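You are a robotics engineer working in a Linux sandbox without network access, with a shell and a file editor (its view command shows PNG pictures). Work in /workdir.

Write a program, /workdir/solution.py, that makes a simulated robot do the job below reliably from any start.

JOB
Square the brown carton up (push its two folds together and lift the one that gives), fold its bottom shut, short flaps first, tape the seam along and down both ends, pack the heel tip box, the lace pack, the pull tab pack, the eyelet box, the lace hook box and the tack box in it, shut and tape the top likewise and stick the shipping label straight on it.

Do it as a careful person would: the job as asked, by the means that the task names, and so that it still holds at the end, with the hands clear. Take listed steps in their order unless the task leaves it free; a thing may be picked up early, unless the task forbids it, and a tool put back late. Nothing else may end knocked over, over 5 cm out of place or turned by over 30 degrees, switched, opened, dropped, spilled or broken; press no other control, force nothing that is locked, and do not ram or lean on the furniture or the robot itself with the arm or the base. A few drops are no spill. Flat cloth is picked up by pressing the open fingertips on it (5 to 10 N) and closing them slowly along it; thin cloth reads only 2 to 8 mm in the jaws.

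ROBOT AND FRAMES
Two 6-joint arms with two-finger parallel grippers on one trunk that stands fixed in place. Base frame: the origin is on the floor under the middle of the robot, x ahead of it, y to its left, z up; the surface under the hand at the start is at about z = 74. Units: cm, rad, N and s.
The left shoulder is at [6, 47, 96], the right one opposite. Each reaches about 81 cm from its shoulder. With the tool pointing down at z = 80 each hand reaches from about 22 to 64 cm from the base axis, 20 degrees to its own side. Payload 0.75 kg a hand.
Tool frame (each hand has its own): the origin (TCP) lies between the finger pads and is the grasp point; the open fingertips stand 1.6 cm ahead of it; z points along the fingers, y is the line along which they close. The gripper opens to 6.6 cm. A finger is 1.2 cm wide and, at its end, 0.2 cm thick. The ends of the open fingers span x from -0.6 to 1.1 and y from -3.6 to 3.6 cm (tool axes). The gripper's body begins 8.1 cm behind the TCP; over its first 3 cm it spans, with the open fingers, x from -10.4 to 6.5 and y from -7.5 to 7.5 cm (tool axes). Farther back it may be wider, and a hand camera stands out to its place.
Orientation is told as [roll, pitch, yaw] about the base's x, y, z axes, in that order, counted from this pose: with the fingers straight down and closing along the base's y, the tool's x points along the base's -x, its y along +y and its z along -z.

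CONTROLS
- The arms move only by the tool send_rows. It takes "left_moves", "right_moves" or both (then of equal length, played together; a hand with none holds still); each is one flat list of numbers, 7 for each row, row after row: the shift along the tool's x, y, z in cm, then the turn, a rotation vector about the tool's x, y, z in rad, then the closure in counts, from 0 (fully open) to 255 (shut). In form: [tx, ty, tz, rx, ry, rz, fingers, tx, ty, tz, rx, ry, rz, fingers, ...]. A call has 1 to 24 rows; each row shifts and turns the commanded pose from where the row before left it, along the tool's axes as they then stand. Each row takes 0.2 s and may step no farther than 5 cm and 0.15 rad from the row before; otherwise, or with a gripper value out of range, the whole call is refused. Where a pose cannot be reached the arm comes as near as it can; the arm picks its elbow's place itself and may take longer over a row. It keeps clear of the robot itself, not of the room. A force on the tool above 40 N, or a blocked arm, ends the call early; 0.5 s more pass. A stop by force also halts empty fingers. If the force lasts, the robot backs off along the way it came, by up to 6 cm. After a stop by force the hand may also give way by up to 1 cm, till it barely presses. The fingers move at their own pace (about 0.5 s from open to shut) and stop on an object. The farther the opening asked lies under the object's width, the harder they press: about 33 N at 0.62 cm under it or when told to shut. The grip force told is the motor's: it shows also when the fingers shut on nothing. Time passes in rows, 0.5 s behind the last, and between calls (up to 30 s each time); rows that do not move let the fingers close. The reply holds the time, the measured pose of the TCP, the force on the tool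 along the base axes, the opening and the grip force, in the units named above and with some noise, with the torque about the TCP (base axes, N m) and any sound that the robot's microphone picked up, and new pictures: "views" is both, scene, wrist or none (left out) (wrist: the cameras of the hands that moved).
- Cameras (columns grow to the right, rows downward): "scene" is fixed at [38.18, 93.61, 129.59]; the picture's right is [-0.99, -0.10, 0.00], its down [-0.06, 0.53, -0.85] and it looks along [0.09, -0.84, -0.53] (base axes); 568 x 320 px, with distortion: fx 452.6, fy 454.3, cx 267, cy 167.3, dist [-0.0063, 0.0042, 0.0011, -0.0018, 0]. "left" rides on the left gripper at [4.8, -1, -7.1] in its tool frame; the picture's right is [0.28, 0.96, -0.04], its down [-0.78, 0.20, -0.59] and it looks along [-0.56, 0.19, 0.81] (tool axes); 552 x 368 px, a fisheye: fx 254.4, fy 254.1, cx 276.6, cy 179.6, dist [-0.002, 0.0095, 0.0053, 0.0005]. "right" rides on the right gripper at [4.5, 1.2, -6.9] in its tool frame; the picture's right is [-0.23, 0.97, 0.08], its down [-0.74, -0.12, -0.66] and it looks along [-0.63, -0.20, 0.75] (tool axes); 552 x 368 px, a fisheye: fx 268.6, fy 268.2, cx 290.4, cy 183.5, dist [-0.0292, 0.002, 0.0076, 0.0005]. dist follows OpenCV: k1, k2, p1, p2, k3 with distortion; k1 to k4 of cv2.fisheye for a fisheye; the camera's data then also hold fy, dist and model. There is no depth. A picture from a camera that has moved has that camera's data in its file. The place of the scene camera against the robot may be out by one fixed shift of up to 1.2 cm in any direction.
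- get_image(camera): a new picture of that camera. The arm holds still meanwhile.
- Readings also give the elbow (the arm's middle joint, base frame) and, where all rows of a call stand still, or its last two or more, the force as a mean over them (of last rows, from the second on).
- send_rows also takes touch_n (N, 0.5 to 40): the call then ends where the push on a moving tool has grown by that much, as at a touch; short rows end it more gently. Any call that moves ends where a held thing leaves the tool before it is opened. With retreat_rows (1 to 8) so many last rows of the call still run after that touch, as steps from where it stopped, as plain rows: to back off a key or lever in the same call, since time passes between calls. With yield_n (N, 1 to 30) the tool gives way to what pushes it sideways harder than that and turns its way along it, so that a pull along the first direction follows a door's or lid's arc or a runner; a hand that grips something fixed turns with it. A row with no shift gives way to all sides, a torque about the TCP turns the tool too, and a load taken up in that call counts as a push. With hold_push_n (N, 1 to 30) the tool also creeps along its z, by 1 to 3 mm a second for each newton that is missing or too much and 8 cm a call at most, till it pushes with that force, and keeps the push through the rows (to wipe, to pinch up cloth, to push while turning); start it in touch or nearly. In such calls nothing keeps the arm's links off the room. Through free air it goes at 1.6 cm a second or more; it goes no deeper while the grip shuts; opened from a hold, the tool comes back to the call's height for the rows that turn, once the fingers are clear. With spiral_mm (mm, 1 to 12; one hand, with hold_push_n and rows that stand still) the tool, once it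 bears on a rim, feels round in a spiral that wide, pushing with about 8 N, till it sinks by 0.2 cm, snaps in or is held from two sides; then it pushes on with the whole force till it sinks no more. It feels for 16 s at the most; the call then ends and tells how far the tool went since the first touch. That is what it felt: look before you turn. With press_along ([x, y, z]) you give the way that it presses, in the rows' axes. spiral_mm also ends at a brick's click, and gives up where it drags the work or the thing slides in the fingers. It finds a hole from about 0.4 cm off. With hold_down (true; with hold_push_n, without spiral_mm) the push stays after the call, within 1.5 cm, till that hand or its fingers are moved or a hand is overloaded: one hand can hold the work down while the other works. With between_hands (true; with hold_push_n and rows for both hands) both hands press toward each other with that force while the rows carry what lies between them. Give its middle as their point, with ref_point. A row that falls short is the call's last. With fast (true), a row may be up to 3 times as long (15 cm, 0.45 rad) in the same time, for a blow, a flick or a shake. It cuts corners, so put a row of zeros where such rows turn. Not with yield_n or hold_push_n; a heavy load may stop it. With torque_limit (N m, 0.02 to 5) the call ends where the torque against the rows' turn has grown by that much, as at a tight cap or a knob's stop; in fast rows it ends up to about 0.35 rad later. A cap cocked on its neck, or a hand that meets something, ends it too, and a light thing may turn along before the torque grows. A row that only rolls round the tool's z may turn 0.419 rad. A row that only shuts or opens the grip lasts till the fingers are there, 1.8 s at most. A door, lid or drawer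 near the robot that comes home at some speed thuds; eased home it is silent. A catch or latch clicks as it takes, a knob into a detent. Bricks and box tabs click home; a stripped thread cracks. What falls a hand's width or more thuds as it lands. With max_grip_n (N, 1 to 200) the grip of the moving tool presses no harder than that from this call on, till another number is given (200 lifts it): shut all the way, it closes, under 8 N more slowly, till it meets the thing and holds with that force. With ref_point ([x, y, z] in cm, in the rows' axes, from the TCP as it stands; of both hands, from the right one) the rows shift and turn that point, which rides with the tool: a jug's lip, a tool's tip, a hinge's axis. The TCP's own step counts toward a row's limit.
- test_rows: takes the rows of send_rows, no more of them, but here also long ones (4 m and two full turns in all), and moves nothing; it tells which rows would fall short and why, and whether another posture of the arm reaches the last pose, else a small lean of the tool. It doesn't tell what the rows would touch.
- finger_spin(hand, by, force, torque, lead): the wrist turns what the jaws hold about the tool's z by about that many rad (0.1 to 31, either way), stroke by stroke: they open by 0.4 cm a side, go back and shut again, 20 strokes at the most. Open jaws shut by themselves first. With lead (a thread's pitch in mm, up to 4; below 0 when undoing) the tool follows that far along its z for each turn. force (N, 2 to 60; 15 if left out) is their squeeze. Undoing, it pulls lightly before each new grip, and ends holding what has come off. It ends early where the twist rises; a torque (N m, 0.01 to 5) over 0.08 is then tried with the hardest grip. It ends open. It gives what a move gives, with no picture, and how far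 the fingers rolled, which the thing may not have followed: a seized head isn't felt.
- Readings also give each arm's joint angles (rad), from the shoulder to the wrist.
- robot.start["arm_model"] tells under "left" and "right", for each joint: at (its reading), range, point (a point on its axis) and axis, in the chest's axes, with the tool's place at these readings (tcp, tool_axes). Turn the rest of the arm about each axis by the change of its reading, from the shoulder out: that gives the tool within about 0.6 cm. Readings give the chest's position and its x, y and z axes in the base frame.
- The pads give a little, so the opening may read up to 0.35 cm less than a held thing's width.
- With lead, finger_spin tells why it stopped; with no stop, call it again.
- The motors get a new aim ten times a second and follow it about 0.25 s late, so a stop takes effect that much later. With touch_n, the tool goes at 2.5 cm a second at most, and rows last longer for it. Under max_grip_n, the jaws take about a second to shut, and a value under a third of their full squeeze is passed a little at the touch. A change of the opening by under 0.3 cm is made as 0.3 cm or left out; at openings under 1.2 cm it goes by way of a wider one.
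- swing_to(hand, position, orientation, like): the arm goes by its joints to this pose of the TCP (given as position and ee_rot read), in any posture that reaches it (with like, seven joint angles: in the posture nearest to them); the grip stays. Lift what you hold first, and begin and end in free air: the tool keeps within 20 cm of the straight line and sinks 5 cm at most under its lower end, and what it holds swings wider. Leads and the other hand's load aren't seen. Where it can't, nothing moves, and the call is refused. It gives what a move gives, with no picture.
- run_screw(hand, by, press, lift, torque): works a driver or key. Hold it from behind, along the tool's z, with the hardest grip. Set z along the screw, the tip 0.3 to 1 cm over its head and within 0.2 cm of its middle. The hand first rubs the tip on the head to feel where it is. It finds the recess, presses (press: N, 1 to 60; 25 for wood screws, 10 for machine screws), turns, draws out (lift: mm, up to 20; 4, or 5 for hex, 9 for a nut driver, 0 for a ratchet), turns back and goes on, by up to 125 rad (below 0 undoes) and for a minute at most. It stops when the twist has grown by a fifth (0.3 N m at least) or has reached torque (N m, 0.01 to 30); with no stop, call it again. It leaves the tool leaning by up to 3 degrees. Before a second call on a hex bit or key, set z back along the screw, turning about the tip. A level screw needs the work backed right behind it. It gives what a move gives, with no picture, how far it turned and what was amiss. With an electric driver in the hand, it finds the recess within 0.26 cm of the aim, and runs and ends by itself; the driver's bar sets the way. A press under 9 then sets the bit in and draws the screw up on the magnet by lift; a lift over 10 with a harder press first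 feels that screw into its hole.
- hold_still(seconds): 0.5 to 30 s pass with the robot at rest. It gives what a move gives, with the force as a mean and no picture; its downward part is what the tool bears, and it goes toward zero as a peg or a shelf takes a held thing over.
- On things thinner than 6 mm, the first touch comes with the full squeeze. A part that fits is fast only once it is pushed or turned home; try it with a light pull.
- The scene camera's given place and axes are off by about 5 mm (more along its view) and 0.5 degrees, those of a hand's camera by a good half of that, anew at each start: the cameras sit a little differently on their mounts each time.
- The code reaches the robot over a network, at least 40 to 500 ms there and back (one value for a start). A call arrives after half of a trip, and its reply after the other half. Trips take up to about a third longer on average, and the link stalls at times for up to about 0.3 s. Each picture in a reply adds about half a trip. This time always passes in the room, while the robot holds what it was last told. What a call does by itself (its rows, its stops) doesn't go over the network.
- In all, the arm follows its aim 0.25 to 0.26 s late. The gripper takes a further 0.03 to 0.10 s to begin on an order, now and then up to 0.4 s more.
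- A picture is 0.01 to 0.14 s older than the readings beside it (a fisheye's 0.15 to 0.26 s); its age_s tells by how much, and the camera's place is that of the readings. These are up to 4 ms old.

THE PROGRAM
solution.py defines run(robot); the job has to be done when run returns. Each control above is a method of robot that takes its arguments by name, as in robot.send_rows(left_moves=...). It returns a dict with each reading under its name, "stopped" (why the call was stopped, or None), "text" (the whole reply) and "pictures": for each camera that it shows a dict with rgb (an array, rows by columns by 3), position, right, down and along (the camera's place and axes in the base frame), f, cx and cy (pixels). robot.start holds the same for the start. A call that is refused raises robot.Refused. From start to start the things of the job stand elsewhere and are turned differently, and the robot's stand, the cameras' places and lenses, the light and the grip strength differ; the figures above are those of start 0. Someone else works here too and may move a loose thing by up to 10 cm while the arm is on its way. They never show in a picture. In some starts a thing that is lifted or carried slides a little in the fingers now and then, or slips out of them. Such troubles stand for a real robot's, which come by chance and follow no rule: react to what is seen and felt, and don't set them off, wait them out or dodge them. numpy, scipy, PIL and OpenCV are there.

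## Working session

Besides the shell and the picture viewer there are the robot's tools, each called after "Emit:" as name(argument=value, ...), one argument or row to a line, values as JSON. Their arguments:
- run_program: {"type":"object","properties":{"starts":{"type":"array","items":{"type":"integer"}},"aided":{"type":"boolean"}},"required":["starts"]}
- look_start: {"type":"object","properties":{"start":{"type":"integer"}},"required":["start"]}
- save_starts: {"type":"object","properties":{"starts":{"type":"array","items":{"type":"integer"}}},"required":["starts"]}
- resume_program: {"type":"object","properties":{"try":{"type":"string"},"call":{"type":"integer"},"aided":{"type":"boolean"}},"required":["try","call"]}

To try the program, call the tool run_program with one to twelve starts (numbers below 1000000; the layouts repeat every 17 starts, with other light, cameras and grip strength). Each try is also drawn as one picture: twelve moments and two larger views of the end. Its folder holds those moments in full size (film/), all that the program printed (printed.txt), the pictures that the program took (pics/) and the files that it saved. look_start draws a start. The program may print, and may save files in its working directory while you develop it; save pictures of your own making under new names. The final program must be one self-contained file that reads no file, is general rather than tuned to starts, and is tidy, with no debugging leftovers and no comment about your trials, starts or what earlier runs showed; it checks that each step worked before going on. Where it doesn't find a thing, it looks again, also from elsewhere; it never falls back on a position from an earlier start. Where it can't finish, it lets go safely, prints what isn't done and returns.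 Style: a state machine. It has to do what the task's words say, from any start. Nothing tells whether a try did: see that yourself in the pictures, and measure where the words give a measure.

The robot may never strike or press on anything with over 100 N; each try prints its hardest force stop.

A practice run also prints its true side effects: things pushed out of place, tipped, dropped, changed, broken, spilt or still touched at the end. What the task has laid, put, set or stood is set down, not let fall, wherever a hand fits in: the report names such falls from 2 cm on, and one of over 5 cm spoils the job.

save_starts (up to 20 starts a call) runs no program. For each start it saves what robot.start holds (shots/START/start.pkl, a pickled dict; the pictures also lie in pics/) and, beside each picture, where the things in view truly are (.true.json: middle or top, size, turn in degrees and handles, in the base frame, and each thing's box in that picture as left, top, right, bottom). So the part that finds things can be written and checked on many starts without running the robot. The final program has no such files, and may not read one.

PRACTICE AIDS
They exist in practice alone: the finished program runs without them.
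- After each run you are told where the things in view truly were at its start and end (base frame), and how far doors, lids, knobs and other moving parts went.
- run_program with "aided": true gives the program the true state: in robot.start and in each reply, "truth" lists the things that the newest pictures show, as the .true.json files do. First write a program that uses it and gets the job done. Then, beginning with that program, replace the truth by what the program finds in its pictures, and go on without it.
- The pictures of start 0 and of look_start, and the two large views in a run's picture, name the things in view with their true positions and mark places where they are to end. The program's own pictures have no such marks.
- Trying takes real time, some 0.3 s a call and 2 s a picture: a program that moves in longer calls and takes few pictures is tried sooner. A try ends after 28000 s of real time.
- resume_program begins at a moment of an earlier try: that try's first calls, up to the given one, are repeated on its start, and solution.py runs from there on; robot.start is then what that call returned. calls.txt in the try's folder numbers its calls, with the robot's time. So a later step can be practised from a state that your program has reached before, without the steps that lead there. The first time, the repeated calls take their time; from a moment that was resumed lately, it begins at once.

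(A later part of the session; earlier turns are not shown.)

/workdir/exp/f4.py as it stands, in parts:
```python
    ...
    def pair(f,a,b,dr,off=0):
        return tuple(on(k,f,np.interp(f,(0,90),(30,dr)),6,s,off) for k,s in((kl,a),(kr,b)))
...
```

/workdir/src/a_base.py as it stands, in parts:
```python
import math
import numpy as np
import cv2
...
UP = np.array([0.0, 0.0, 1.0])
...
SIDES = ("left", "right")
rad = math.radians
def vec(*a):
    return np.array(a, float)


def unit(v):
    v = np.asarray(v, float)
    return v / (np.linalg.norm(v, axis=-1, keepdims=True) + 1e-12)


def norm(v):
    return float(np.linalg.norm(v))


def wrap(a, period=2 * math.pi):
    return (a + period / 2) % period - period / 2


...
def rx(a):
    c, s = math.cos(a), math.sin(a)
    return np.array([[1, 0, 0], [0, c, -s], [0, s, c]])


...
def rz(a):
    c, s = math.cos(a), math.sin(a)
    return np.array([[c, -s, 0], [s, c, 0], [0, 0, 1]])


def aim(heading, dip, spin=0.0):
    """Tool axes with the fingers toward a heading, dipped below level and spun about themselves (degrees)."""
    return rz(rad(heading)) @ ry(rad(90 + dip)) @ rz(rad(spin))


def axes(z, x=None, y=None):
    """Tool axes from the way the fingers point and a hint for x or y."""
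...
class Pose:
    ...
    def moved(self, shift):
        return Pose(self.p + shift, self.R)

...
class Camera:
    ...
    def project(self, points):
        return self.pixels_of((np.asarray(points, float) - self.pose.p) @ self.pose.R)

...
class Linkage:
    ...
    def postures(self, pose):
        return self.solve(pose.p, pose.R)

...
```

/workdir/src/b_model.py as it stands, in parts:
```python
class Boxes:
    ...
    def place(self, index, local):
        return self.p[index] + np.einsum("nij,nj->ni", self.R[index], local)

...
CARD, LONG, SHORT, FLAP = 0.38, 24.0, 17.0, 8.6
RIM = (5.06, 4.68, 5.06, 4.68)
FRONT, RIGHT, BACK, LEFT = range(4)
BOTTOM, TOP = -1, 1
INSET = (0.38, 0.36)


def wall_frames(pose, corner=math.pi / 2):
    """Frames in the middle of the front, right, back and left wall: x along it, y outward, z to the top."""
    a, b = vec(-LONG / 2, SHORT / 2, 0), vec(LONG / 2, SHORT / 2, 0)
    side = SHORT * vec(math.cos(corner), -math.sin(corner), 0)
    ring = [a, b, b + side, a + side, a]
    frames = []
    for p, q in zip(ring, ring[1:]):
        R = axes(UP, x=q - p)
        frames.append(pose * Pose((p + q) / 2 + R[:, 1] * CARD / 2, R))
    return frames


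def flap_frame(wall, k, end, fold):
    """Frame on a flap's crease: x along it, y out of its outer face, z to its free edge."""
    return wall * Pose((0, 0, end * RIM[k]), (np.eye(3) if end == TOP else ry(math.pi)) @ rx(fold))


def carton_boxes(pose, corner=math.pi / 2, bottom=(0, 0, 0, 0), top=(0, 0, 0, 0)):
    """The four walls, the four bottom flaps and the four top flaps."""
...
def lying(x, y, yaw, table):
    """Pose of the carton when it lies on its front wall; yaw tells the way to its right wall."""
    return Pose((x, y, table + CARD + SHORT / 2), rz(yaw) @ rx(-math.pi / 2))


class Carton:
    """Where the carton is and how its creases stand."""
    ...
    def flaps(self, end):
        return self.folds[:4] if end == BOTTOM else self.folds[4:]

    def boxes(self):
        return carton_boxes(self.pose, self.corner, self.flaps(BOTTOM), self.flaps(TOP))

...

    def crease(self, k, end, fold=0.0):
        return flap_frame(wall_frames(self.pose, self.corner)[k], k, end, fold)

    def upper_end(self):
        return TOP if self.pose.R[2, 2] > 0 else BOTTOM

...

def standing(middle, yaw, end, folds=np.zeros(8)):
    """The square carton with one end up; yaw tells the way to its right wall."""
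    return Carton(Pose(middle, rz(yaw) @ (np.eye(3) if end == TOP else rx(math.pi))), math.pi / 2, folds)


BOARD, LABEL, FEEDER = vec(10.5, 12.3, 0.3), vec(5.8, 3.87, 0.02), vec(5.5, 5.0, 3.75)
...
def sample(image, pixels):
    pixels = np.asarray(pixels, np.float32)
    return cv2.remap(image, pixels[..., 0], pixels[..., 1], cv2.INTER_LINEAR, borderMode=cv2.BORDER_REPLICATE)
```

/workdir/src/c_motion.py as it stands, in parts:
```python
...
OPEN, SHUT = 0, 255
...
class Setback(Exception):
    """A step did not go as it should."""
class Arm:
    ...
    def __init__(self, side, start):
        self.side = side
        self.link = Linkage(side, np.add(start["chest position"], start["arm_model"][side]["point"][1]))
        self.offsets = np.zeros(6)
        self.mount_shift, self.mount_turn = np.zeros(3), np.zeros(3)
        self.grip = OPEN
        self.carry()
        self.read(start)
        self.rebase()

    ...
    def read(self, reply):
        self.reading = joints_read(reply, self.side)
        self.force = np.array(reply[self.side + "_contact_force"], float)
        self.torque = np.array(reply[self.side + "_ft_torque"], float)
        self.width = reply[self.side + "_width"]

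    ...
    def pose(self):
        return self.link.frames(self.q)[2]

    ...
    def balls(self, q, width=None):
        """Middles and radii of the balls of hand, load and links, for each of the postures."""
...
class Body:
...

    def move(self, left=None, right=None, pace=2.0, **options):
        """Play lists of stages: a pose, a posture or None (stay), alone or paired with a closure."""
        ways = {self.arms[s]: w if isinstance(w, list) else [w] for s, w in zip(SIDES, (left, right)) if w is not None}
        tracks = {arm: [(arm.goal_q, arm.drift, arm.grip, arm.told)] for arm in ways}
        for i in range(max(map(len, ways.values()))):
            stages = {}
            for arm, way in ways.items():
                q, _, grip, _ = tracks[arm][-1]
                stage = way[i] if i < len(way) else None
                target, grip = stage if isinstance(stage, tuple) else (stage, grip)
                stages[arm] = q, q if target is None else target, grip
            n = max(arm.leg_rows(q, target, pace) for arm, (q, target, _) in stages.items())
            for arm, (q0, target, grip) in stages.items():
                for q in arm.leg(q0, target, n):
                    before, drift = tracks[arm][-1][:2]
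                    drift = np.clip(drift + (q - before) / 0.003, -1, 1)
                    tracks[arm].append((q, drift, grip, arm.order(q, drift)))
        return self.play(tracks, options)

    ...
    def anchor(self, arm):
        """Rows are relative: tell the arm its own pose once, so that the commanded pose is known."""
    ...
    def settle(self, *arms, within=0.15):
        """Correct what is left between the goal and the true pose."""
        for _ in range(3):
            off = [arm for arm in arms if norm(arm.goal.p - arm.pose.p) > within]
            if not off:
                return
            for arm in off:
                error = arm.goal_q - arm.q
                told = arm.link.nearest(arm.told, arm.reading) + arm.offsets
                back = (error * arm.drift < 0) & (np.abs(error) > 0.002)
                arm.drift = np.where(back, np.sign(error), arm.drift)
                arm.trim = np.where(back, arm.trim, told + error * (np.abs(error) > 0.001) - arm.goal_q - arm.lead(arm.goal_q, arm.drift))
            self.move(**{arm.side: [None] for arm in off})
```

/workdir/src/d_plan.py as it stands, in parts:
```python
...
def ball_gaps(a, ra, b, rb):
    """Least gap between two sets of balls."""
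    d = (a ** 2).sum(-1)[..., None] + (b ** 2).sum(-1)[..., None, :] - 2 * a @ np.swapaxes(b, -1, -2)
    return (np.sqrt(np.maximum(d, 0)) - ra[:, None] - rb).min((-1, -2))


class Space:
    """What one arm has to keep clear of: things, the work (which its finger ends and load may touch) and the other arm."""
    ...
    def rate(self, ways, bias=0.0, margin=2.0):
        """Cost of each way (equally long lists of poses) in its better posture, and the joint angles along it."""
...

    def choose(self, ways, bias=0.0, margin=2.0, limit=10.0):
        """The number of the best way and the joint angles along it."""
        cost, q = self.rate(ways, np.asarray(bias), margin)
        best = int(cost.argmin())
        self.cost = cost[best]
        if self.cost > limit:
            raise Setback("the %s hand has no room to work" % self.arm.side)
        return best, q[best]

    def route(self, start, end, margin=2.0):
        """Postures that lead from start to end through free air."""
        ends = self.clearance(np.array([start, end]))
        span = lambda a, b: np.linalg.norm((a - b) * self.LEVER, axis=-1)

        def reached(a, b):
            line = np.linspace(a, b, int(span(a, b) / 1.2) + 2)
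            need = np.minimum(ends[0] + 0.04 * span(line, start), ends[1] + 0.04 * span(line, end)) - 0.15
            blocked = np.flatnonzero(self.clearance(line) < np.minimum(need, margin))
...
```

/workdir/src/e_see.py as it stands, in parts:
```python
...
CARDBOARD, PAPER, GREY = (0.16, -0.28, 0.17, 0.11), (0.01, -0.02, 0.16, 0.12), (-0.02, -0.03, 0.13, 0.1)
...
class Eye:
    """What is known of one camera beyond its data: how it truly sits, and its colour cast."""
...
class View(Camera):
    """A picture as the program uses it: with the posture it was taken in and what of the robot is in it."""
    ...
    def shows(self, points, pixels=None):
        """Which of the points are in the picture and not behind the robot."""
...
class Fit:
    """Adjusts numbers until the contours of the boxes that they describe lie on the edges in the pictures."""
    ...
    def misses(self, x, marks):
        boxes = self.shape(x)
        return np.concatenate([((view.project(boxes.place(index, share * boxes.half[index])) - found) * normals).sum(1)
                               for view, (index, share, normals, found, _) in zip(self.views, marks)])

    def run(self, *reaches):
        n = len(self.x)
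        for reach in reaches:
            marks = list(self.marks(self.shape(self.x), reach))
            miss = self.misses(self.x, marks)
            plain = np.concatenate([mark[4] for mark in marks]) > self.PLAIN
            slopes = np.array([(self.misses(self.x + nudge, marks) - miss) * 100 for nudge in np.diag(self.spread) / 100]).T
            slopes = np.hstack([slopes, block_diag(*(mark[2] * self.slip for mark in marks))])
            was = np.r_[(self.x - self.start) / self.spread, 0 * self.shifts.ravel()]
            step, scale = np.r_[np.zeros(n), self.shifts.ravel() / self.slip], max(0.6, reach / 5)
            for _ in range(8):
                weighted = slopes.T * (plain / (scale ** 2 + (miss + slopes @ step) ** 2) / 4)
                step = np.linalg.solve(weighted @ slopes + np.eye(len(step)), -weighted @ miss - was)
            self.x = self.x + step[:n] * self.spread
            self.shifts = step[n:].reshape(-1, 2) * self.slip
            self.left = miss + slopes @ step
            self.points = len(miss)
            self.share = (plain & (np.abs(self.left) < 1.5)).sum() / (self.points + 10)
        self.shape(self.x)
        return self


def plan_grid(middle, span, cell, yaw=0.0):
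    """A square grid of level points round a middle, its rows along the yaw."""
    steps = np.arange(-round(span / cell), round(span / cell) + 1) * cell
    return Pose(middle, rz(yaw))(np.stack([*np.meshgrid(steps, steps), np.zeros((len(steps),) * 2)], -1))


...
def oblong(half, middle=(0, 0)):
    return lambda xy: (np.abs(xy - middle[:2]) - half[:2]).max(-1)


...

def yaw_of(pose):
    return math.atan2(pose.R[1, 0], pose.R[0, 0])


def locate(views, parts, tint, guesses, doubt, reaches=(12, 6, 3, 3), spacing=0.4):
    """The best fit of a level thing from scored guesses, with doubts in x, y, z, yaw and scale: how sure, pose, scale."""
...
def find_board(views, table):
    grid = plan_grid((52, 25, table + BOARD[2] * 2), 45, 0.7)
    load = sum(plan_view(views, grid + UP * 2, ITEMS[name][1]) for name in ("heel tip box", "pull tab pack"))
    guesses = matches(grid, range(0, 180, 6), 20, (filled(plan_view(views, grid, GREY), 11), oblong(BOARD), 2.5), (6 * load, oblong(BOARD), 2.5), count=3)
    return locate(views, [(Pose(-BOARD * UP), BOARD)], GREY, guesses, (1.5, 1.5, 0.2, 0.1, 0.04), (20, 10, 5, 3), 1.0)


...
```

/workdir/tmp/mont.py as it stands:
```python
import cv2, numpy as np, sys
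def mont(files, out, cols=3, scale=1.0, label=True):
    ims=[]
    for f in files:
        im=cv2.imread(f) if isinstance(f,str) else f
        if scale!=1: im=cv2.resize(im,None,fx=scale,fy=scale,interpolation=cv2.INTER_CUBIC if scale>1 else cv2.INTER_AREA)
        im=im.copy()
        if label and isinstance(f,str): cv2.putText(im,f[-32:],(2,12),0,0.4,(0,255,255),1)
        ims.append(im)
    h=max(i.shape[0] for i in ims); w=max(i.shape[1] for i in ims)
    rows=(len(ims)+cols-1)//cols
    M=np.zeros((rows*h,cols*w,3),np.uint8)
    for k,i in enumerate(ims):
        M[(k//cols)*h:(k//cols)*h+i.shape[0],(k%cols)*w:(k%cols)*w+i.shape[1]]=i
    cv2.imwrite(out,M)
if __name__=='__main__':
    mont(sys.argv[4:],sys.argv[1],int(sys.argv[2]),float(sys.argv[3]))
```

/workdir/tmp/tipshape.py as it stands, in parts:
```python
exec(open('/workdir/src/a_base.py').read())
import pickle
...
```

View /workdir/tmp/m.png

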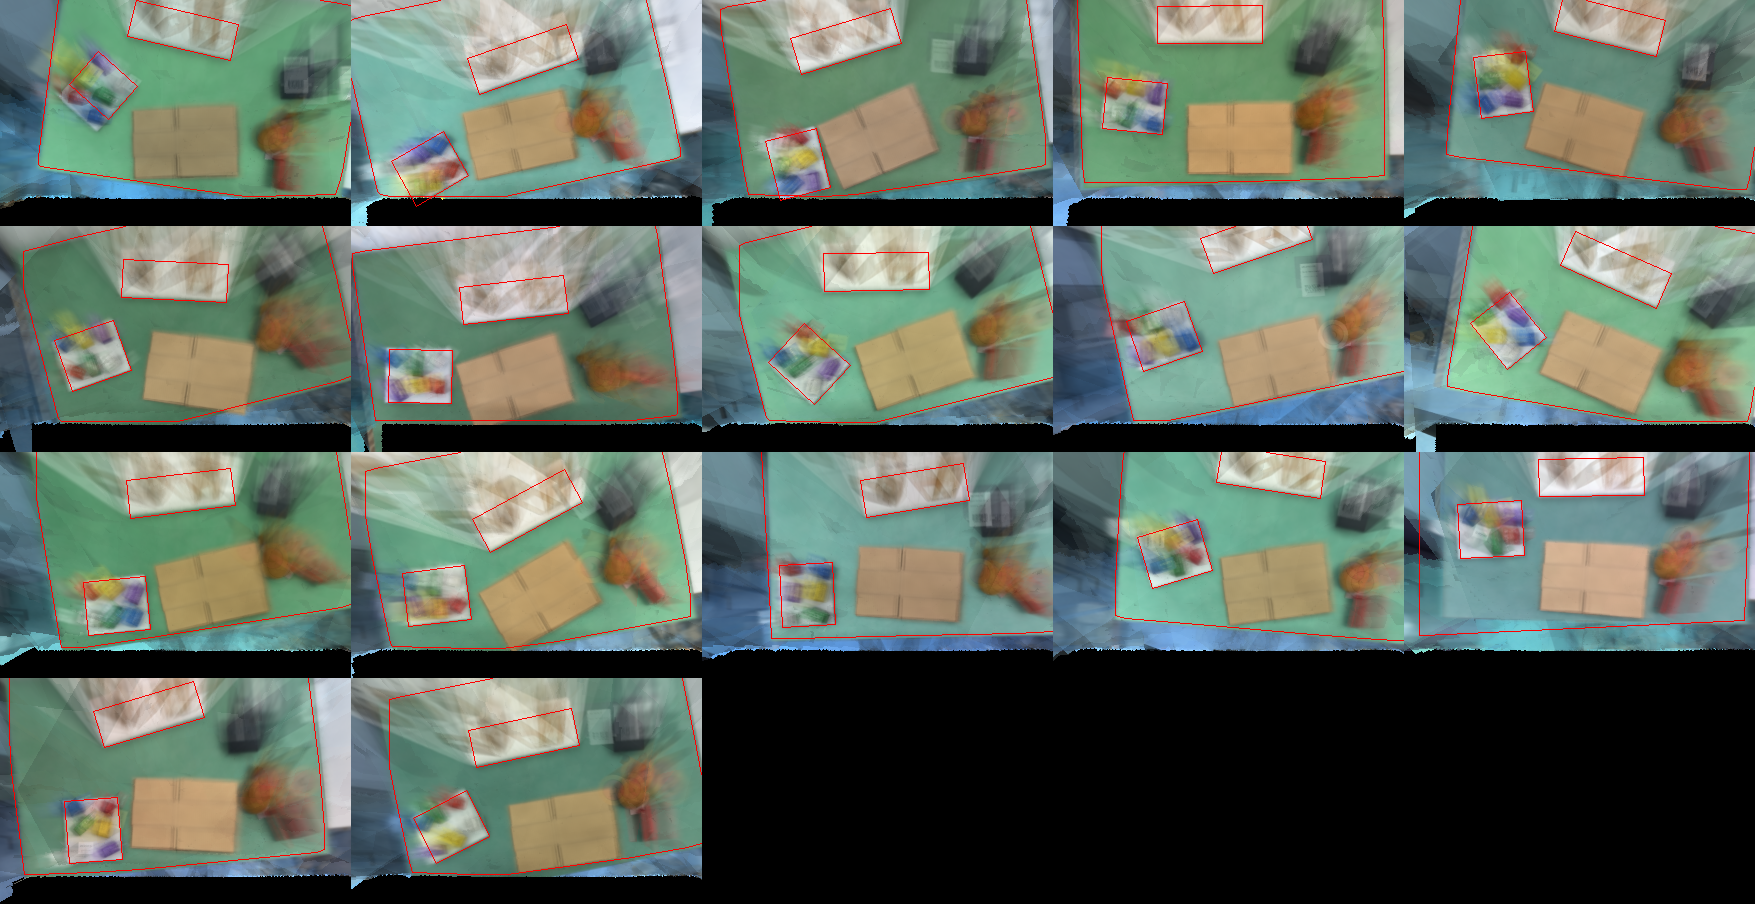

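```bash
cd /workdir && mkdir -p old && cp -r src old/src6 && cp exp/dev.py old/dev6.py && python3 - <<'E'
s=open('src/d_plan.py').read()
i=s.index('    def choose('); j=s.index('    def route(')
s=s[:i]+s[j:]
s+='''

class Plan:
    """A way (a list of poses) for one hand or for each of the two, with the joint angles along it and what it costs."""

    def __init__(self, cost, ways, angles, choice=0):
        self.cost, self.ways, self.angles, self.choice = cost, ways, angles, choice

    def __lt__(self, other):
        return self.cost < other.cost

    def join(self, other, width):
        """This plan played together with one for the other hand."""
        angles = {**self.angles, **other.angles}
        apart = ball_gaps(*(part for arm, q in angles.items() for part in arm.balls(q, width))).min()
        crowding = max(2.5 - apart, 0) ** 2 + 20 * max(0.5 - apart, 0)
        return Plan(self.cost + other.cost + crowding, {**self.ways, **other.ways}, angles, self.choice)
'''
open('src/d_plan.py','w').write(s)
s=open('src/b_model.py').read()
s=s.replace('''    def crease(self, k, end''','''    def at(self, x, y, yaw):
        """The same carton with its middle elsewhere; yaw tells the way to its right wall."""
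        middle = self.middle()
        return Carton(Pose((x, y, middle[2]), rz(yaw - yaw_of(self.pose))) * self.pose.moved(-middle), self.corner, self.folds)

    def site(self):
        return vec(*self.middle()[:2], yaw_of(self.pose))

    def toward(self, other, s):
        change = other.site() - self.site()
        change[2] = wrap(change[2])
        return Carton(self.pose, self.corner + s * (other.corner - self.corner), self.folds).at(*self.site() + s * change)

    def stands(self):
        return abs(self.pose.R[2, 2]) > 0.7

    def upper_folds(self):
        return self.flaps(self.upper_end())

    def upper_parts(self):
        return list(range(4, 8) if self.upper_end() == BOTTOM else range(8, 12))

    def crease(self, k, end''')
s=s.replace('''    def crease(self, k, end, fold=0.0):
        return flap_frame(wall_frames(self.pose, self.corner)[k], k, end, fold)''','''    def crease(self, k, fold=0.0):
        return flap_frame(wall_frames(self.pose, self.corner)[k], k, self.upper_end(), fold)''')
s=s.replace('''def standing(middle, yaw, end, folds=np.zeros(8)):
    """The square carton with one end up; yaw tells the way to its right wall."""
    return Carton(Pose(middle, rz(yaw) @ (np.eye(3) if end == TOP else rx(math.pi))), math.pi / 2, folds)
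''','''def standing(table, end):
    """Pose of the carton with one end up: the bottom, over its open top, or the top, over its shut bottom."""
    return Pose(UP * (table + RIM[FRONT] + CARD / 2)) if end == TOP else Pose(UP * (table + RIM[FRONT] + FLAP), rx(math.pi))
''')
open('src/b_model.py','w').write(s)
s=open('src/e_see.py').read()
y='''def yaw_of(pose):
    return math.atan2(pose.R[1, 0], pose.R[0, 0])


'''
s=s.replace(y,'').replace("(6 * load, oblong(BOARD), 2.5), count=3)","(6 * load, oblong(BOARD), 2.5), count=4)")
s=s.replace('''    def run(self, *reaches):''','''    def scan(self, i, values):
        """Set one of the numbers to the value at which the edges bear the contours out best."""
        support = []
        for self.x[i] in values:
            marks = list(self.marks(self.shape(self.x), 3))
            plain = np.concatenate([mark[4] for mark in marks])
            support.append((np.minimum(plain / self.PLAIN / 2, 1) / (1 + (self.misses(self.x, marks) / 2) ** 4) - 0.45).sum())
        self.x[i] = values[np.argmax(support - ((values - self.start[i]) / self.spread[i]) ** 2 / 2)]

    def run(self, *reaches):''')
s+='''

def calibrate(views, eyes, guess):
    """Find the joints' offsets and the cameras' true places and casts from pictures of the flat carton."""
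    def shape(x):
        for eye, numbers in zip(eyes, x[4:].reshape(-1, 12)):
            eye.mount = numbers[:6]
            if eye.arm:
                eye.arm.offsets = numbers[6:]
        for view in views:
            view.place()
        return carton_boxes(lying(*x[:4]), FLAT)

    card = plan_grid(Carton(lying(*guess), FLAT).middle(), 9, 1.0)
    spread = [3, 3, 0.1, 1]
    for eye in eyes:
        hues = np.vstack([view.hues(sample(view.colour, view.project(card)))[view.shows(card)] for view in views if view.eye is eye])
        if len(hues) > 50:
            eye.cast = eye.cast + np.median(hues, 0) - CARDBOARD[:2]
        spread += [*np.repeat((0.25, 0.005) if eye.arm else (0.8, 0.01), 3), 0.03, 0.015, 0.015, 0.05, 0.04, 0.05]
    return Fit(views, shape, np.r_[guess, np.zeros(12 * len(eyes))], spread, CARDBOARD, 1.0, 0.5).run(45, 30, 15, 6, 3, 3)


def fit_carton(views, expected, taped, shift=(0, 0, 0)):
    """The fit of a carton that is about as expected, and that carton; taped are the ends that are known to be shut."""
    def carton(x):
        seen = Carton(expected.pose, x[3], expected.folds).at(*x[:3])
        seen.upper_folds()[:] = x[4:]
        return seen

    loose = expected.stands() and expected.upper_end() not in taped
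    spread = [4, 4, 0.3, 0.02 if taped or expected.corner < 0.2 else 0.25] + [0.3 if loose else 0.02] * 4
    start = np.r_[expected.site() + shift, expected.corner, expected.upper_folds()]
    fit = Fit(views, lambda x: carton(x).boxes(), start, spread, CARDBOARD, 0.8, 1.0).run(50, 35, 20, 10, 6)
    for i in range(4, 8) if loose else ():
        fit.scan(i, np.radians(np.arange(-12, 112, 4)))
    return fit.run(5, 3, 3), carton(fit.x)
'''
open('src/e_see.py','w').write(s)
s=open('src/b_model.py').read()
s=s.replace("INSET = (0.38, 0.36)\n","INSET = (0.38, 0.36)\nFLAT, SQUARE = rad(2), rad(90)\n").replace("corner=math.pi / 2","corner=SQUARE")
open('src/b_model.py','w').write(s)
E
cat > src/f_work.py <<'E'


class Worker(Body):
    """The arms in the room: what stands where, and planned moves among it."""
    LIMIT = 14

    def __init__(self, robot):
        super().__init__(robot)
        self.table = 74.0
        self.outline = None
        self.carton = None
        self.things = {}

    def other(self, arm):
        return self.right if arm is self.left else self.left

    def space(self, arm, touch=(), without=(), width=None, other=None, extra=()):
        """The room for one arm, with the other one in a posture; the parts of the carton go by their numbers."""
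        groups = dict(self.things, extra=extra, table=[(Pose((60, 0, self.table - 10)), (60, 90, 10))])
        groups.update({k: [part] for k, part in enumerate(self.carton.boxes().parts if self.carton else ())})
        named = lambda name, names: name in names or (isinstance(name, int) and "carton" in names)
        parts = lambda touched: [part for name, group in groups.items() for part in group
                                 if not named(name, without) and named(name, touch) == touched]
        return Space(arm, parts(False), parts(True), None if other is None else self.other(arm).balls(other), width)

    def rated(self, arm, ways, bias=0.0, margin=2.0, **room):
        cost, q = self.space(arm, **room).rate(ways, np.asarray(bias), margin)
        return [Plan(cost[i], {arm: way}, {arm: q[i]}, i) for i, way in enumerate(ways)]

    def plan(self, arm, ways, bias=0.0, **room):
        """The best of these ways for one hand."""
        return min(self.rated(arm, ways, bias, **room))

    def plan_both(self, ways, bias=0.0, arms=None, **room):
        """The best of these ways for both hands, each a list of pairs of poses."""
        first, second = (self.rated(arm, [[pair[i] for pair in way] for way in ways], np.divide(bias, 2), **room)
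                         for i, arm in enumerate(arms or self.arms.values()))
        return self.best_together(zip(first, second), room["width"])

    def plan_each(self, ways, **room):
        """The best way for each hand out of its own, such that the two keep apart."""
        return self.best_together(itertools.product(*(sorted(self.rated(arm, own, **room))[:20] for arm, own in ways.items())), room["width"])

    @staticmethod
    def best_together(pairs, width):
        best = Plan(math.inf, {}, {})
        for first, second in sorted(pairs, key=lambda pair: pair[0].cost + pair[1].cost):
            if first.cost + second.cost < best.cost:
                best = min(best, first.join(second, width))
        return best

    def begin(self, plan, *grips, pace=4.0):
        """Bring the hands to where a plan begins, and a hand that has no part in it out of the way."""
        if plan.cost > self.LIMIT:
            raise Setback("the hands have no room to work")
        for arm, q in plan.angles.items():
            idle = self.other(arm)
            if idle not in plan.angles and not idle.busy and ball_gaps(*arm.balls(q), *idle.balls(idle.goal_q)).min() < 5:
                self.park(idle)
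        self.travel({arm: q[0] for arm, q in plan.angles.items()}, *grips, pace=pace)

    def follow(self, plan, first, last=None, **options):
        self.go({arm: way[first:last] for arm, way in plan.ways.items()}, **options)

    def go(self, ways, **options):
        if not self.move(ways, **options):
            raise Setback(self.reply["stopped"] or "a pose is out of reach")

    def set_grip(self, arms, grip, **options):
        self.go({arm: [(None, grip), None, None] for arm in arms}, **options)

    def travel(self, goals, *grips, pace=4.0):
        """Bring arms to their postures through free air, and set their fingers on the way."""
        grips = dict(zip(goals, itertools.cycle(grips or [arm.grip for arm in goals])))

        def route(arm, other):
            space = self.space(arm, width=max(arm.width, 6.6 * (1 - grips[arm] / 255)), other=other)
            return [arm.goal_q] + space.route(arm.goal_q, goals[arm])

        def swept(arm, path):
            middles, radii = arm.balls(np.vstack([np.linspace(a, b, 8) for a, b in zip(path, path[1:])]), 6.6)
            return middles[:, ::2].reshape(-1, 3), np.tile(radii[::2], len(middles))

        def arrives(paths):
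            ways = {arm: [(stage, grips[arm]) for q in path[1:] for stage in (q, None)] for arm, path in paths.items()}
            self.go(ways, pace=pace)
            for arm in paths:
                if np.abs(arm.q - goals[arm]).max() > 0.15:
                    self.anchor(arm)
                    raise Setback("the %s arm does not get through" % arm.side)

        room = lambda arm: ball_gaps(*arm.balls(goals[arm]), *self.other(arm).balls(self.other(arm).goal_q))
        order = sorted(goals, key=room, reverse=True)
        if len(goals) == 2:
            paths = {arm: route(arm, None) for arm in goals}
            if ball_gaps(*swept(self.left, paths[self.left]), *swept(self.right, paths[self.right])) > 5:
                return arrives(paths)
            if room(order[0]) < 2:
                self.park(order[1])
        for arm in order:
            arrives({arm: route(arm, self.other(arm).goal_q)})

    def park(self, *arms):
        self.travel({arm: arm.link.postures(Pose(arm.link.shoulder * (1, 0.9, 1) + (30, 0, 8), aim(0, 90)))[0] for arm in arms})


class Watcher(Worker):
    """Looking: where to look from, and what the pictures tell of the room."""

    def __init__(self, robot):
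        super().__init__(robot)
        self.eyes = {"left": Eye(self.left), "right": Eye(self.right), "scene": Eye()}
        self.taped = set()

    def pictures(self, *names):
        return [View(self.robot.get_image(camera=name)["pictures"][name], self.eyes[name], self.arms.values()) for name in names]

    def glances(self, arm, target, away, dips=(25, 40, 55, 70, 85), other=None):
        """Postures in which the hand's camera has a free view of a place: their costs, angles and lines of sight."""
        s = arm.link.sign
        gaze, eye = axes(vec(-0.27, -0.13 * s, 0.95), x=vec(1, 0, 0)).T, vec(4.65, 1.1 * s, -7)
        lines = [aim(heading, dip) for dip in dips for heading in np.arange(0, 360, 22 / math.cos(rad(min(dip, 76))))]
        frames = [(line @ rz(roll), away * far) for line in lines for roll in np.arange(10) * math.pi / 5 for far in (0.85, 1, 1.25)]
        sight, far = np.array([R[:, 2] for R, _ in frames]), np.array([d for _, d in frames])
        space = self.space(arm, width=6.6, other=self.other(arm).goal_q if other is None else other)
        cost, q = space.rate([[Pose(target - R[:, 2] * d - R @ gaze @ eye, R @ gaze)] for R, d in frames], 2 * np.abs(far / away - 1), 4.0)
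        between = target - sight[:, None] * (far[:, None] * np.linspace(0.2, 1, 6))[..., None]
        cost += 3 * (ball_gaps(between, np.full(6, 3.0), *space.other) < 0)
        return cost, q[:, 0], sight

    def look(self, *wishes):
        """Pictures by the hands' cameras; a wish is (arm, place, about how far from it, about what line of sight)."""
        goals = {}
        for arm, target, away, sight in wishes:
            other = goals.get(self.other(arm), self.other(arm).goal_q * (len(wishes) == 1))
            cost, q, lines = self.glances(arm, np.asarray(target, float), away, other=other)
            cost += 8 * (1 - lines @ unit(sight)) + 0.15 * np.abs(q - arm.goal_q).sum(1)
            if cost.min() > 25:
                raise Setback("the %s hand finds no place to look from" % arm.side)
            goals[arm] = q[cost.argmin()]
        self.travel(goals, OPEN)
        return self.pictures(*(arm.side for arm in goals))

    def look_round(self, arm, target, count=8):
        """Pictures of a place from postures that are as unlike as can be."""
        self.park(self.other(arm))
        cost, q, _ = self.glances(arm, target, 33, (40, 55, 70, 85))
        q, chosen, views = q[cost < max(2.0, np.sort(cost)[20])], [arm.goal_q], []
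        for _ in range(count):
            chosen.append(q[np.min([np.linalg.norm((q - c) * (2, 2, 2, 1, 1.3, 0.6), axis=1) for c in chosen], 0).argmax()])
        del chosen[0]
        while chosen:
            self.travel({arm: chosen.pop(int(np.argmin([np.abs(c - arm.goal_q).sum() for c in chosen])))})
            views += self.pictures(arm.side)
        return views

    def see_carton(self, *others):
        """Find the carton anew, about as it is believed to be or else as one of the others. Gives the pictures."""
        views, expected = [], (self.carton, *others)
        for swing in (0, 35):
            views += self.look(*((arm, self.carton.middle(), 36 + swing / 5, aim(arm.link.sign * (45 + swing), 50 + swing / 2)[:, 2])
                                 for arm in self.arms.values() if not arm.busy)) + self.pictures("scene")
            shifts = itertools.product((-7, 0, 7), (-7, 0, 7), (-0.35, 0.35)) if swing else [(0, 0, 0)]
            fit, carton = max((fit_carton(views, carton, self.taped, shift) for shift in shifts for carton in expected),
                              key=lambda found: found[0].share)
            if fit.share > (0.45 if swing else 0.6):
                self.carton = carton
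                return views
        raise Setback("the carton is not to be made out")

    def confirm_carton(self):
        """Make sure that the carton has not been moved while the hands were on their way."""
        for names in (["scene"], SIDES):
            fit = Fit(self.pictures(*names), lambda x: self.carton.at(*x).boxes(), self.carton.site(), (0.2, 0.2, 0.02), CARDBOARD, slip=0.7)
            if fit.run(5, 3).share > 0.45:
                return
        raise Setback("the carton is no longer where it was")
E
python3 - <<'E'
s=open('/workdir/src/c_motion.py').read()
s=s.replace('''    def move(self, left=None, right=None, pace=2.0, **options):
        """Play lists of stages: a pose, a posture or None (stay), alone or paired with a closure."""
        ways = {self.arms[s]: w if isinstance(w, list) else [w] for s, w in zip(SIDES, (left, right)) if w is not None}
''','''    def move(self, ways, pace=2.0, **options):
        """Play a list of stages for each arm: a pose, a posture or None (stay), alone or paired with a closure."""
''').replace("self.move(**{arm.side: [None] for arm in off})","self.move({arm: [None] for arm in off})")
s=s.replace("        self.mount_shift, self.mount_turn = np.zeros(3), np.zeros(3)\n        self.grip = OPEN\n","        self.grip = OPEN\n        self.busy = False\n")
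open('/workdir/src/c_motion.py','w').write(s)
s=open('/workdir/src/a_base.py').read()
s=s.replace("import math\n","import itertools\nimport math\n",1)
open('/workdir/src/a_base.py','w').write(s)
E
cat runs/034*/out.txt | cut -c1-200 | head -70
```

```text
stand [0.06] [0.26]
#23 corner 80.2 x [ 0.04 -1.   -0.  ] (array([5.41, 1.69, 0.07]), array([0.09, 0.  , 0.23])) (array([ 4.89,  1.58, -0.23]), array([-0.25,  0.07,  0.02]))
#25 corner 81.0 x [ 0.04 -1.    0.  ] (array([5.36, 0.28, 0.05]), array([0.05, 0.02, 0.28])) (array([ 4.7 ,  0.32, -0.24]), array([-0.25, -0.02, -0.1 ]))
#27 corner 89.5 x [ 0.05 -1.   -0.  ] (array([5.42, 0.31, 0.16]), array([0.13, 0.19, 0.24])) (array([ 4.63,  0.3 , -0.35]), array([-0.24, -0.14, -0.22]))
#29 corner 98.6 x [ 0.05 -1.   -0.  ] (array([4.63, 0.37, 0.09]), array([0.06, 0.26, 0.15])) (array([ 4.93,  0.23, -0.31]), array([-0.22, -0.04,  0.05]))
#31 corner 116.7 x [ 0.03 -1.   -0.09] (array([ 0.92,  0.43, -0.3 ]), array([ 0.11,  0.32, -0.5 ])) (array([ 5.4 ,  0.3 , -0.25]), array([-0.07, -0.07,  0.04]))
#33 corner 133.6 x [ 0.01 -0.96 -0.3 ] (array([ 1.86,  0.4 , -0.45]), array([ 0.14,  0.43, -0.38])) (array([ 6.24,  0.6 , -0.19]), array([ 0.04, -0.33,  0.01]))
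#35 corner 135.0 x [ 0.02 -0.92 -0.39] (array([ 1.93,  0.45, -0.49]), array([ 0.44,  0.93, -0.16])) (array([ 7.11,  0.54, -0.12]), array([ 0.56, -1.08, -0.2 ]))
#35 held l tip[42.9 10.5 89.6] e[ 0.44  0.93 -0.16] er[ 0.2 -0.4  0.7] F[-12.  18.   7.] w6.6
#35 held r tip[43.8 -9.5 89. ] e[ 0.56 -1.08 -0.2 ] er[-0.9  0.1 -1.2] F[-10. -17.   5.] w6.6
    TRUE mid[43.6 -0.4 87.1] x[ 0.02 -0.92 -0.39] z[ 1.    0.03 -0.02] corner 135.0 flaps[0 0 0 0 0 0 0 0]
#37 tipped l tip[43.  10.4 90.4] e[0.56 0.78 0.16] er[-0.2 -0.2  1.2] F[-12.  11.   5.] w6.6
#37 tipped r tip[43.2 -9.  90.3] e[ 0.43 -0.61  0.08] er[ 0.1 -0.2 -1. ] F[-10. -11.   7.] w6.6
    TRUE mid[40.2 -0.4 90.3] x[-0.41 -0.91  0.04] z[-0.06 -0.02 -1.  ] corner 135.0 flaps[0 0 0 0 0 0 0 0]
#39 stood l tip[40.  17.7 92.6] e[-0.02  0.1  -0.12] er[ 0.   0.3 -0.2] F[ 12.  -4. -10.] w6.6
#39 stood r tip[ 45.  -16.5  92.5] e[-0.02 -0.01 -0.26] er[-0.   0.3 -0.1] F[12.  4. -9.] w6.6
    TRUE mid[39.6  0.8 87.8] x[-0.27 -0.96  0.  ] z[ 0. -0. -1.] corner 100.5 flaps[0 0 0 0 0 0 0 0]
#42 parked l tip[ 36.3  42.3 100.5] e[0.3  0.06 0.09] er[-0.3 -0.3  0.2] F[ 2. -2. -9.] w6.6
#42 parked r tip[ 35.8 -42.5 100.4] e[-0.24 -0.16  0.01] er[ 0.  -0.2  0.2] F[12.  1.  4.] w6.6
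    TRUE mid[39.6  0.8 87.8] x[-0.27 -0.96  0.  ] z[ 0. -0. -1.] corner 100.5 flaps[0 0 0 0 0 0 0 0]
```

```bash
cd /workdir && for r in 035 036 037 043 047 049 056 059; do echo == $r; grep -h TRUE runs/$r*/out.txt | cut -c1-150 | sed -n '1,4p;$p'; done; grep -v TRUE runs/066*/out.txt | cut -c1-170 | tail -32; grep TRUE runs/066*/out.txt | tail -12 | cut -c1-40,75-150
```

```text
== 035
    TRUE mid[41.   1.4 87.8] x[-0.75 -0.66 -0.  ] z[ 0.  0. -1.] corner 134.6 flaps[-1  3 -2  4  0  0  0  0]
    TRUE mid[ 41.    2.1 101.2] x[-0.75 -0.67 -0.04] z[ 0.01  0.06 -1.  ] corner 132.3 flaps[0 2 0 2 0 0 0 0]
    TRUE mid[ 41.2   2.1 101.1] x[-0.74 -0.67 -0.05] z[ 0.02  0.06 -1.  ] corner 132.2 flaps[0 2 0 3 0 0 0 0]
    TRUE mid[ 41.2   2.1 101.1] x[-0.74 -0.67 -0.05] z[ 0.02  0.06 -1.  ] corner 132.2 flaps[0 2 0 3 0 0 0 0]
== 036
    TRUE mid[35.5 -1.3 87.8] x[-0.71 -0.7   0.  ] z[ 0. -0. -1.] corner 96.3 flaps[ 0  1 -1  0  0  0  0  0]
    TRUE mid[35.5 -1.3 87.8] x[-0.71 -0.7  -0.  ] z[ 0. -0. -1.] corner 96.3 flaps[ 0  1 -1  0  0  0  0  0]
    TRUE mid[35.5 -1.3 87.8] x[-0.71 -0.7  -0.  ] z[ 0. -0. -1.] corner 96.3 flaps[ 0  1 -1  0  0  0  0  0]
== 037
    TRUE mid[39.6  0.7 87.8] x[-0.27 -0.96 -0.  ] z[ 0.  0. -1.] corner 100.6 flaps[0 2 0 2 0 0 0 0]
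    TRUE mid[44.   0.1 88. ] x[ 0.   -1.   -0.01] z[ 0.    0.01 -1.  ] corner 90.3 flaps[0 0 0 0 0 0 0 0]
    TRUE mid[44.   0.1 87.8] x[-0. -1. -0.] z[-0.  0. -1.] corner 90.1 flaps[0 0 0 0 0 0 0 0]
    TRUE mid[43.6  0.1 87.8] x[ 0. -1. -0.] z[ 0.  0. -1.] corner 90.2 flaps[  0 138   0 141   0   0   0   0]
    TRUE mid[43.7  0.  87.8] x[ 0. -1.  0.] z[ 0. -0. -1.] corner 90.1 flaps[ 0 84  0 86  0  0  0  0]
== 043
    TRUE mid[42.1 -9.8 87.8] x[ 0.81 -0.58  0.  ] z[ 0.  0. -1.] corner 87.7 flaps[ 0 84  0 85  0  0  0  0]
    TRUE mid[42.9 -9.6 87.8] x[ 0.8 -0.6  0. ] z[ 0.  0. -1.] corner 90.2 flaps[53 88 53 88  0  0  0  0]
    TRUE mid[42.9 -9.6 87.8] x[ 0.8 -0.6  0. ] z[ 0.  0. -1.] corner 90.0 flaps[89 90 90 90  0  0  0  0]
    TRUE mid[42.9 -9.6 87.8] x[ 0.8 -0.6  0. ] z[ 0.  0. -1.] corner 90.0 flaps[89 90 90 90  0  0  0  0]
== 047
== 049
    TRUE mid[43.  -9.9 87.8] x[ 0.81 -0.59 -0.  ] z[-0. -0. -1.] corner 89.9 flaps[90 90 90 90  0  0 -1  0]
    TRUE mid[43.  -9.6 87.8] x[ 0.81 -0.59 -0.  ] z[-0.  0. -1.] corner 89.9 flaps[90 90 90 90  1  0 -1  0]
    TRUE mid[43.  -9.6 87.8] x[ 0.81 -0.59 -0.  ] z[-0.  0. -1.] corner 89.9 flaps[90 90 90 90  1  0 -1  0]
== 056
    TRUE mid[43.  -9.6 87.8] x[ 0.81 -0.59 -0.  ] z[-0.  0. -1.] corner 89.9 flaps[90 90 90 90  1  0 -1  0]
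    TRUE mid[43.  -9.6 87.8] x[ 0.81 -0.59 -0.  ] z[ 0.  0. -1.] corner 89.9 flaps[90 90 90 90  1  0 -1  0]
    TRUE mid[43.5 -9.8 87.8] x[ 0.81 -0.59 -0.  ] z[-0.  0. -1.] corner 89.9 flaps[90 90 90 90  1  0 -1  0]
    TRUE mid[43.5 -5.9 87.8] x[ 0.7  -0.71  0.  ] z[-0. -0. -1.] corner 89.9 flaps[90 90 90 90  1  0  2  0]
    TRUE mid[42.6  6.2 87.8] x[ 0.24 -0.97  0.  ] z[-0. -0. -1.] corner 89.8 flaps[90 90 90 90  1  0  2  0]
== 059
    TRUE mid[42.6  6.2 87.8] x[ 0.24 -0.97  0.  ] z[-0. -0. -1.] corner 89.8 flaps[90 90 90 90  1  0  2  0]
    TRUE mid[43.   6.2 79.4] x[ 0.25 -0.97  0.  ] z[-0.  0.  1.] corner 89.8 flaps[90 90 90 90  1  0  1  0]
    TRUE mid[43.   6.2 79.4] x[ 0.25 -0.97  0.  ] z[-0.  0.  1.] corner 89.8 flaps[90 90 90 90  1  0  1  0]
tack box (9, 180, 0) (8, 0) 0.028755958001702848 0.08553657430830156 1
#311 in l tip[37.5  7.8 77. ] e[ 0.03 -0.05  0.25] er[-0.1  0.1 -0.1] F[-7.  5.  8.] w4.22
   pair (np.float64(1.522244864577969), np.int64(12), np.int64(3)) 0.2949980642691238 1.227246800308845
#320 over l tip[39.7 14.4 81.8] e[ 0.12 -0.26  0.45] er[-0.4 -0.8  0.3] F[-9.  9.  5.] w6.57
#320 over r tip[43.1  0.9 81.7] e[-0.06  0.39  0.53] er[ 0.8 -0.1 -0.3] F[-13. -12.   5.] w6.57
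tuck left 0 3 0.19133008196439194 0 inf
tuck left 2 27 0.7034751675852864 44 0.13143496570978164
tuck right 0 0 inf 78 0.23003286639571768
tuck right 2 0 inf 63 0.104211518246834
#326 wedged l tip[45.   8.6 83.4] e[ 0.02 -0.1   0.71] er[-0.5 -0.7 -0.1] F[ 2. -2. 10.] w5.86
#326 wedged r tip[30.8 -2.2 90.7] e[ 0.12 -0.02 -0.01] er[-0.3  0.1 -0.2] F[1. 1. 5.] w0.0
#328 push r tip[33.8 -1.5 90.5] e[ 0.14 -0.06 -0.12] er[-0.7  0.1 -0.1] F[ -4. -11.   4.] w0.0
#330 push r tip[35.8 -0.2 90.2] e[-0.8   0.39 -0.14] er[0.1 0.1 0.9] F[-12. -14.   4.] w0.0
#332 push r tip[37.7  0.2 89.4] e[-0.71  0.41  0.01] er[-0.1 -0.   0.9] F[-13. -14.   5.] w0.0
#334 push r tip[39.3  0.6 88.1] e[-0.53  0.46  0.28] er[ 0.2 -0.2  1. ] F[-13. -15.   4.] w0.0
#336 push r tip[40.2  0.9 86.3] e[-0.32  0.51  0.44] er[0.2 0.  0.7] F[-12. -15.   5.] w0.0
#338 push r tip[40.5  1.  84.9] e[-0.22  0.55  0.67] er[ 0.9 -0.5  0.7] F[-10. -14.   7.] w0.0
#340 push r tip[40.5  1.  84.8] e[-0.07  0.58  1.41] er[ 1.1 -1.1  0.6] F[-1.  4. 19.] w0.0
    TRUE mid[41.3  7.8 79.4] x[ 0.25 -0.flaps[ 90  90  90  90   0 119   0 120]
    TRUE mid[41.3  7.8 79.4] x[ 0.25 -0..8 flaps[90 90 90 90  0 71  0 72]
    TRUE mid[41.3  7.8 79.4] x[ 0.25 -0..8 flaps[90 90 90 90  0 89  0 84]
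    TRUE mid[41.3  7.8 79.4] x[ 0.25 -0..8 flaps[90 90 90 90  0 90  0 85]
    TRUE mid[41.5  7.7 79.4] x[ 0.25 -0..8 flaps[90 90 90 90  0 90 15 85]
    TRUE mid[41.5  7.8 79.4] x[ 0.26 -0..8 flaps[90 90 90 90  0 90 34 85]
    TRUE mid[41.6  7.8 79.4] x[ 0.26 -0..8 flaps[90 90 90 90  0 92 54 87]
    TRUE mid[41.6  7.8 79.4] x[ 0.26 -0..8 flaps[90 90 90 90  0 94 75 89]
    TRUE mid[41.6  7.8 79.4] x[ 0.26 -0..8 flaps[90 90 90 90  0 94 90 90]
    TRUE mid[41.6  7.8 79.4] x[ 0.26 -0..8 flaps[90 90 90 90  0 95 90 90]
    TRUE mid[41.5  8.  79.4] x[ 0.27 -0..7 flaps[90 90 90 90  0 90 90 90]
    TRUE mid[41.5  8.  79.4] x[ 0.27 -0..7 flaps[90 90 90 90  0 88 52 87]
```

```bash
cd /workdir && python3 tmp/mont.py tmp/m.png 3 0.9 $(ls runs/043*/pics/*right.png | tail -2) $(ls runs/043*/pics/*scene.png | tail -1) $(ls runs/049*/pics/*scene.png | tail -1) $(ls runs/066*/pics/*left.png | tail -1) $(ls runs/069*/pics/*right.png | tail -1); grep -h "grasp\|gun dip" runs/04*/out.txt; cut -c1-200 runs/04[67]*/out.txt | head -40
```

```text
gun dip 74
   grasp [-17.26   3.38  -2.04] dip 40.9
   TXT 109 heard: rip
#110 (-19, 0, 2.0) [-13.3   0.3  -4.8] lag [-1.   0.3 -0.1] mid [42.9 -9.6] [89. 90.] tw [1. 0.]
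   TXT 111 heard: rip
#112 (-15, 0, 2.0) [-13.1   0.3  -1.3] lag [-0.9  0.3 -0.6] mid [42.9 -9.6] [89. 90.] tw [2. 0.]
#114 (-14.4, 0, 0.5) [-13.2   0.1  -0.4] lag [-0.1  0.1 -0.4] mid [42.9 -9.6] [89. 90.] tw [ 1. -0.]
#116 (-13.2, 0, -0.3) [-13.2   0.1   0.6] lag [-0.1  0.1 -0.6] mid [42.9 -9.6] [89. 90.] tw [1. 0.]
#118 (-11.3, 0, -0.3) [-11.2   0.    1.3] lag [-0.   0.1 -0.2] mid [42.9 -9.6] [89. 90.] tw [0. 0.]
   TXT 119 heard: rip
#120 (-11.3, 0, 1.3) [-11.   -0.4   1.2] lag [0.4 0.2 1.3] mid [42.9 -9.6] [90. 90.] tw [-0.  1.]
   TXT 121 heard: rip
#122 (-8, 0, 1.3) [-7.8 -0.3  1.2] lag [0.3 0.4 1.4] mid [42.9 -9.6] [90. 90.] tw [0. 1.]
   TXT 123 heard: rip, rip
#124 (0, 0, 1.3) [ 0.1 -0.3  1.2] lag [0.  0.4 1.3] mid [42.9 -9.6] [90. 90.] tw [-0.  1.]
(5, 115, 50, 270) 0.06501331900816411
#126 left off [ 0.1 -0.3  1.2] lag [0.  0.4 1.3] mid [42.9 -9.5] [90. 90.] tw [0. 1.]
#128 side l tip[43.  -1.9 92.9] e[ 0.11 -0.27  1.62] er[-1.7 -0.2  0.3] F[ 8. -3. 18.] w0.0
   TXT 129 heard: rip, rip
#130 (6, 0, 1.3) [ 6.  -0.5  1.2] lag [0.  0.4 1.3] mid [42.7 -9.8] [90. 90.] tw [-0.  2.]
   TXT 131 heard: rip, rip
#132 (11, 10, 1.3) [10.8 -0.8  1.2] lag [-0.1  0.2  1.3] mid [42.7 -9.8] [90. 90.] tw [-0.  2.]
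#134 (11.5, 15, -0.3) [11.8 -0.2  1.1] lag [ 0.1  0.1 -0.4] mid [42.7 -9.8] [90. 90.] tw [-1.  2.]
#136 (13.4, 35, -0.5) [13.9 -0.1  0.5] lag [ 0.2  0.2 -0.6] mid [42.7 -9.8] [90. 90.] tw [-0.  2.]
#138 (15.2, 52, -0.5) [14.3 -0.1 -1.4] lag [ 0.1  0.3 -0.5] mid [42.7 -9.8] [90. 90.] tw [-1.  2.]
#140 (15.2, 52, 0.8) [13.7 -0.  -1.4] lag [ 0.6  0.5 -0.3] mid [42.8 -9.9] [90. 90.] tw [-1.  2.]
   TXT 141 heard: rip
#142 (15.2, 52, 1.6) [13.5 -0.2 -1.4] lag [ 0.9  0.6 -0.2] mid [42.9 -9.9] [90. 90.] tw [-2.  2.]
   TXT 143 heard: rip
#144 (17, 52, 1.6) [13.4  0.  -3.5] lag [ 0.8  0.6 -0.5] mid [42.9 -9.9] [90. 90.] tw [-2.  2.]
#146 (19, 52, 1.6) [13.3  0.1 -5.7] lag [ 0.7  0.6 -0.7] mid [42.9 -9.9] [90. 90.] tw [-2.  2.]
#148 (19, 42, 1) [13.5  0.1 -5.1] lag [ 0.5  0.5 -0.3] mid [42.9 -9.9] [90. 90.] tw [-2.  2.]
#150 (19, 32, 0.5) [13.8 -0.1 -4.9] lag [ 0.3  0.4 -0.2] mid [42.9 -9.9] [90. 90.] tw [-2.  2.]
#152 (19, 32, -1) [15.1  0.  -5. ] lag [ 0.2  0.4 -0.3] mid [42.9 -9.9] [90. 90.] tw [-2.  2.]
#154 (19, 32, -3) [16.9  0.  -5.2] lag [-0.   0.4 -0.5] mid [42.9 -9.9] [90. 90.] tw [-2.  2.]
   TXT 155 heard: snap
#156 (19, 40, -9) [23.  -0.1 -5.2] lag [ 0.1  0.3 -0.5] mid [42.9 -9.9] [90. 90.] tw [-2.  1.]
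#148 (19, 52, 2.2) [13.1  0.1 -5.6] lag [ 1.   0.6 -0.5] mid [42.9 -9.9] [90. 90.] tw [-3.  2.]
#150 (20, 52, 2.2) [13.   0.  -6.7] lag [ 0.9  0.5 -0.7] mid [42.9 -9.9] [90. 90.] tw [-4.  2.]
   TXT 151 heard: snap
#152 (20, 40, 2.0) [13.3 -0.2 -5.7] lag [1.1 0.6 0.2] mid [42.9 -9.9] [90. 90.] tw [-4.  1.]
#154 (20, 30, 1.8) [14.  -0.2 -5.2] lag [1.3 0.7 0.6] mid [43.  -9.9] [90. 90.] tw [-4.  2.]
```

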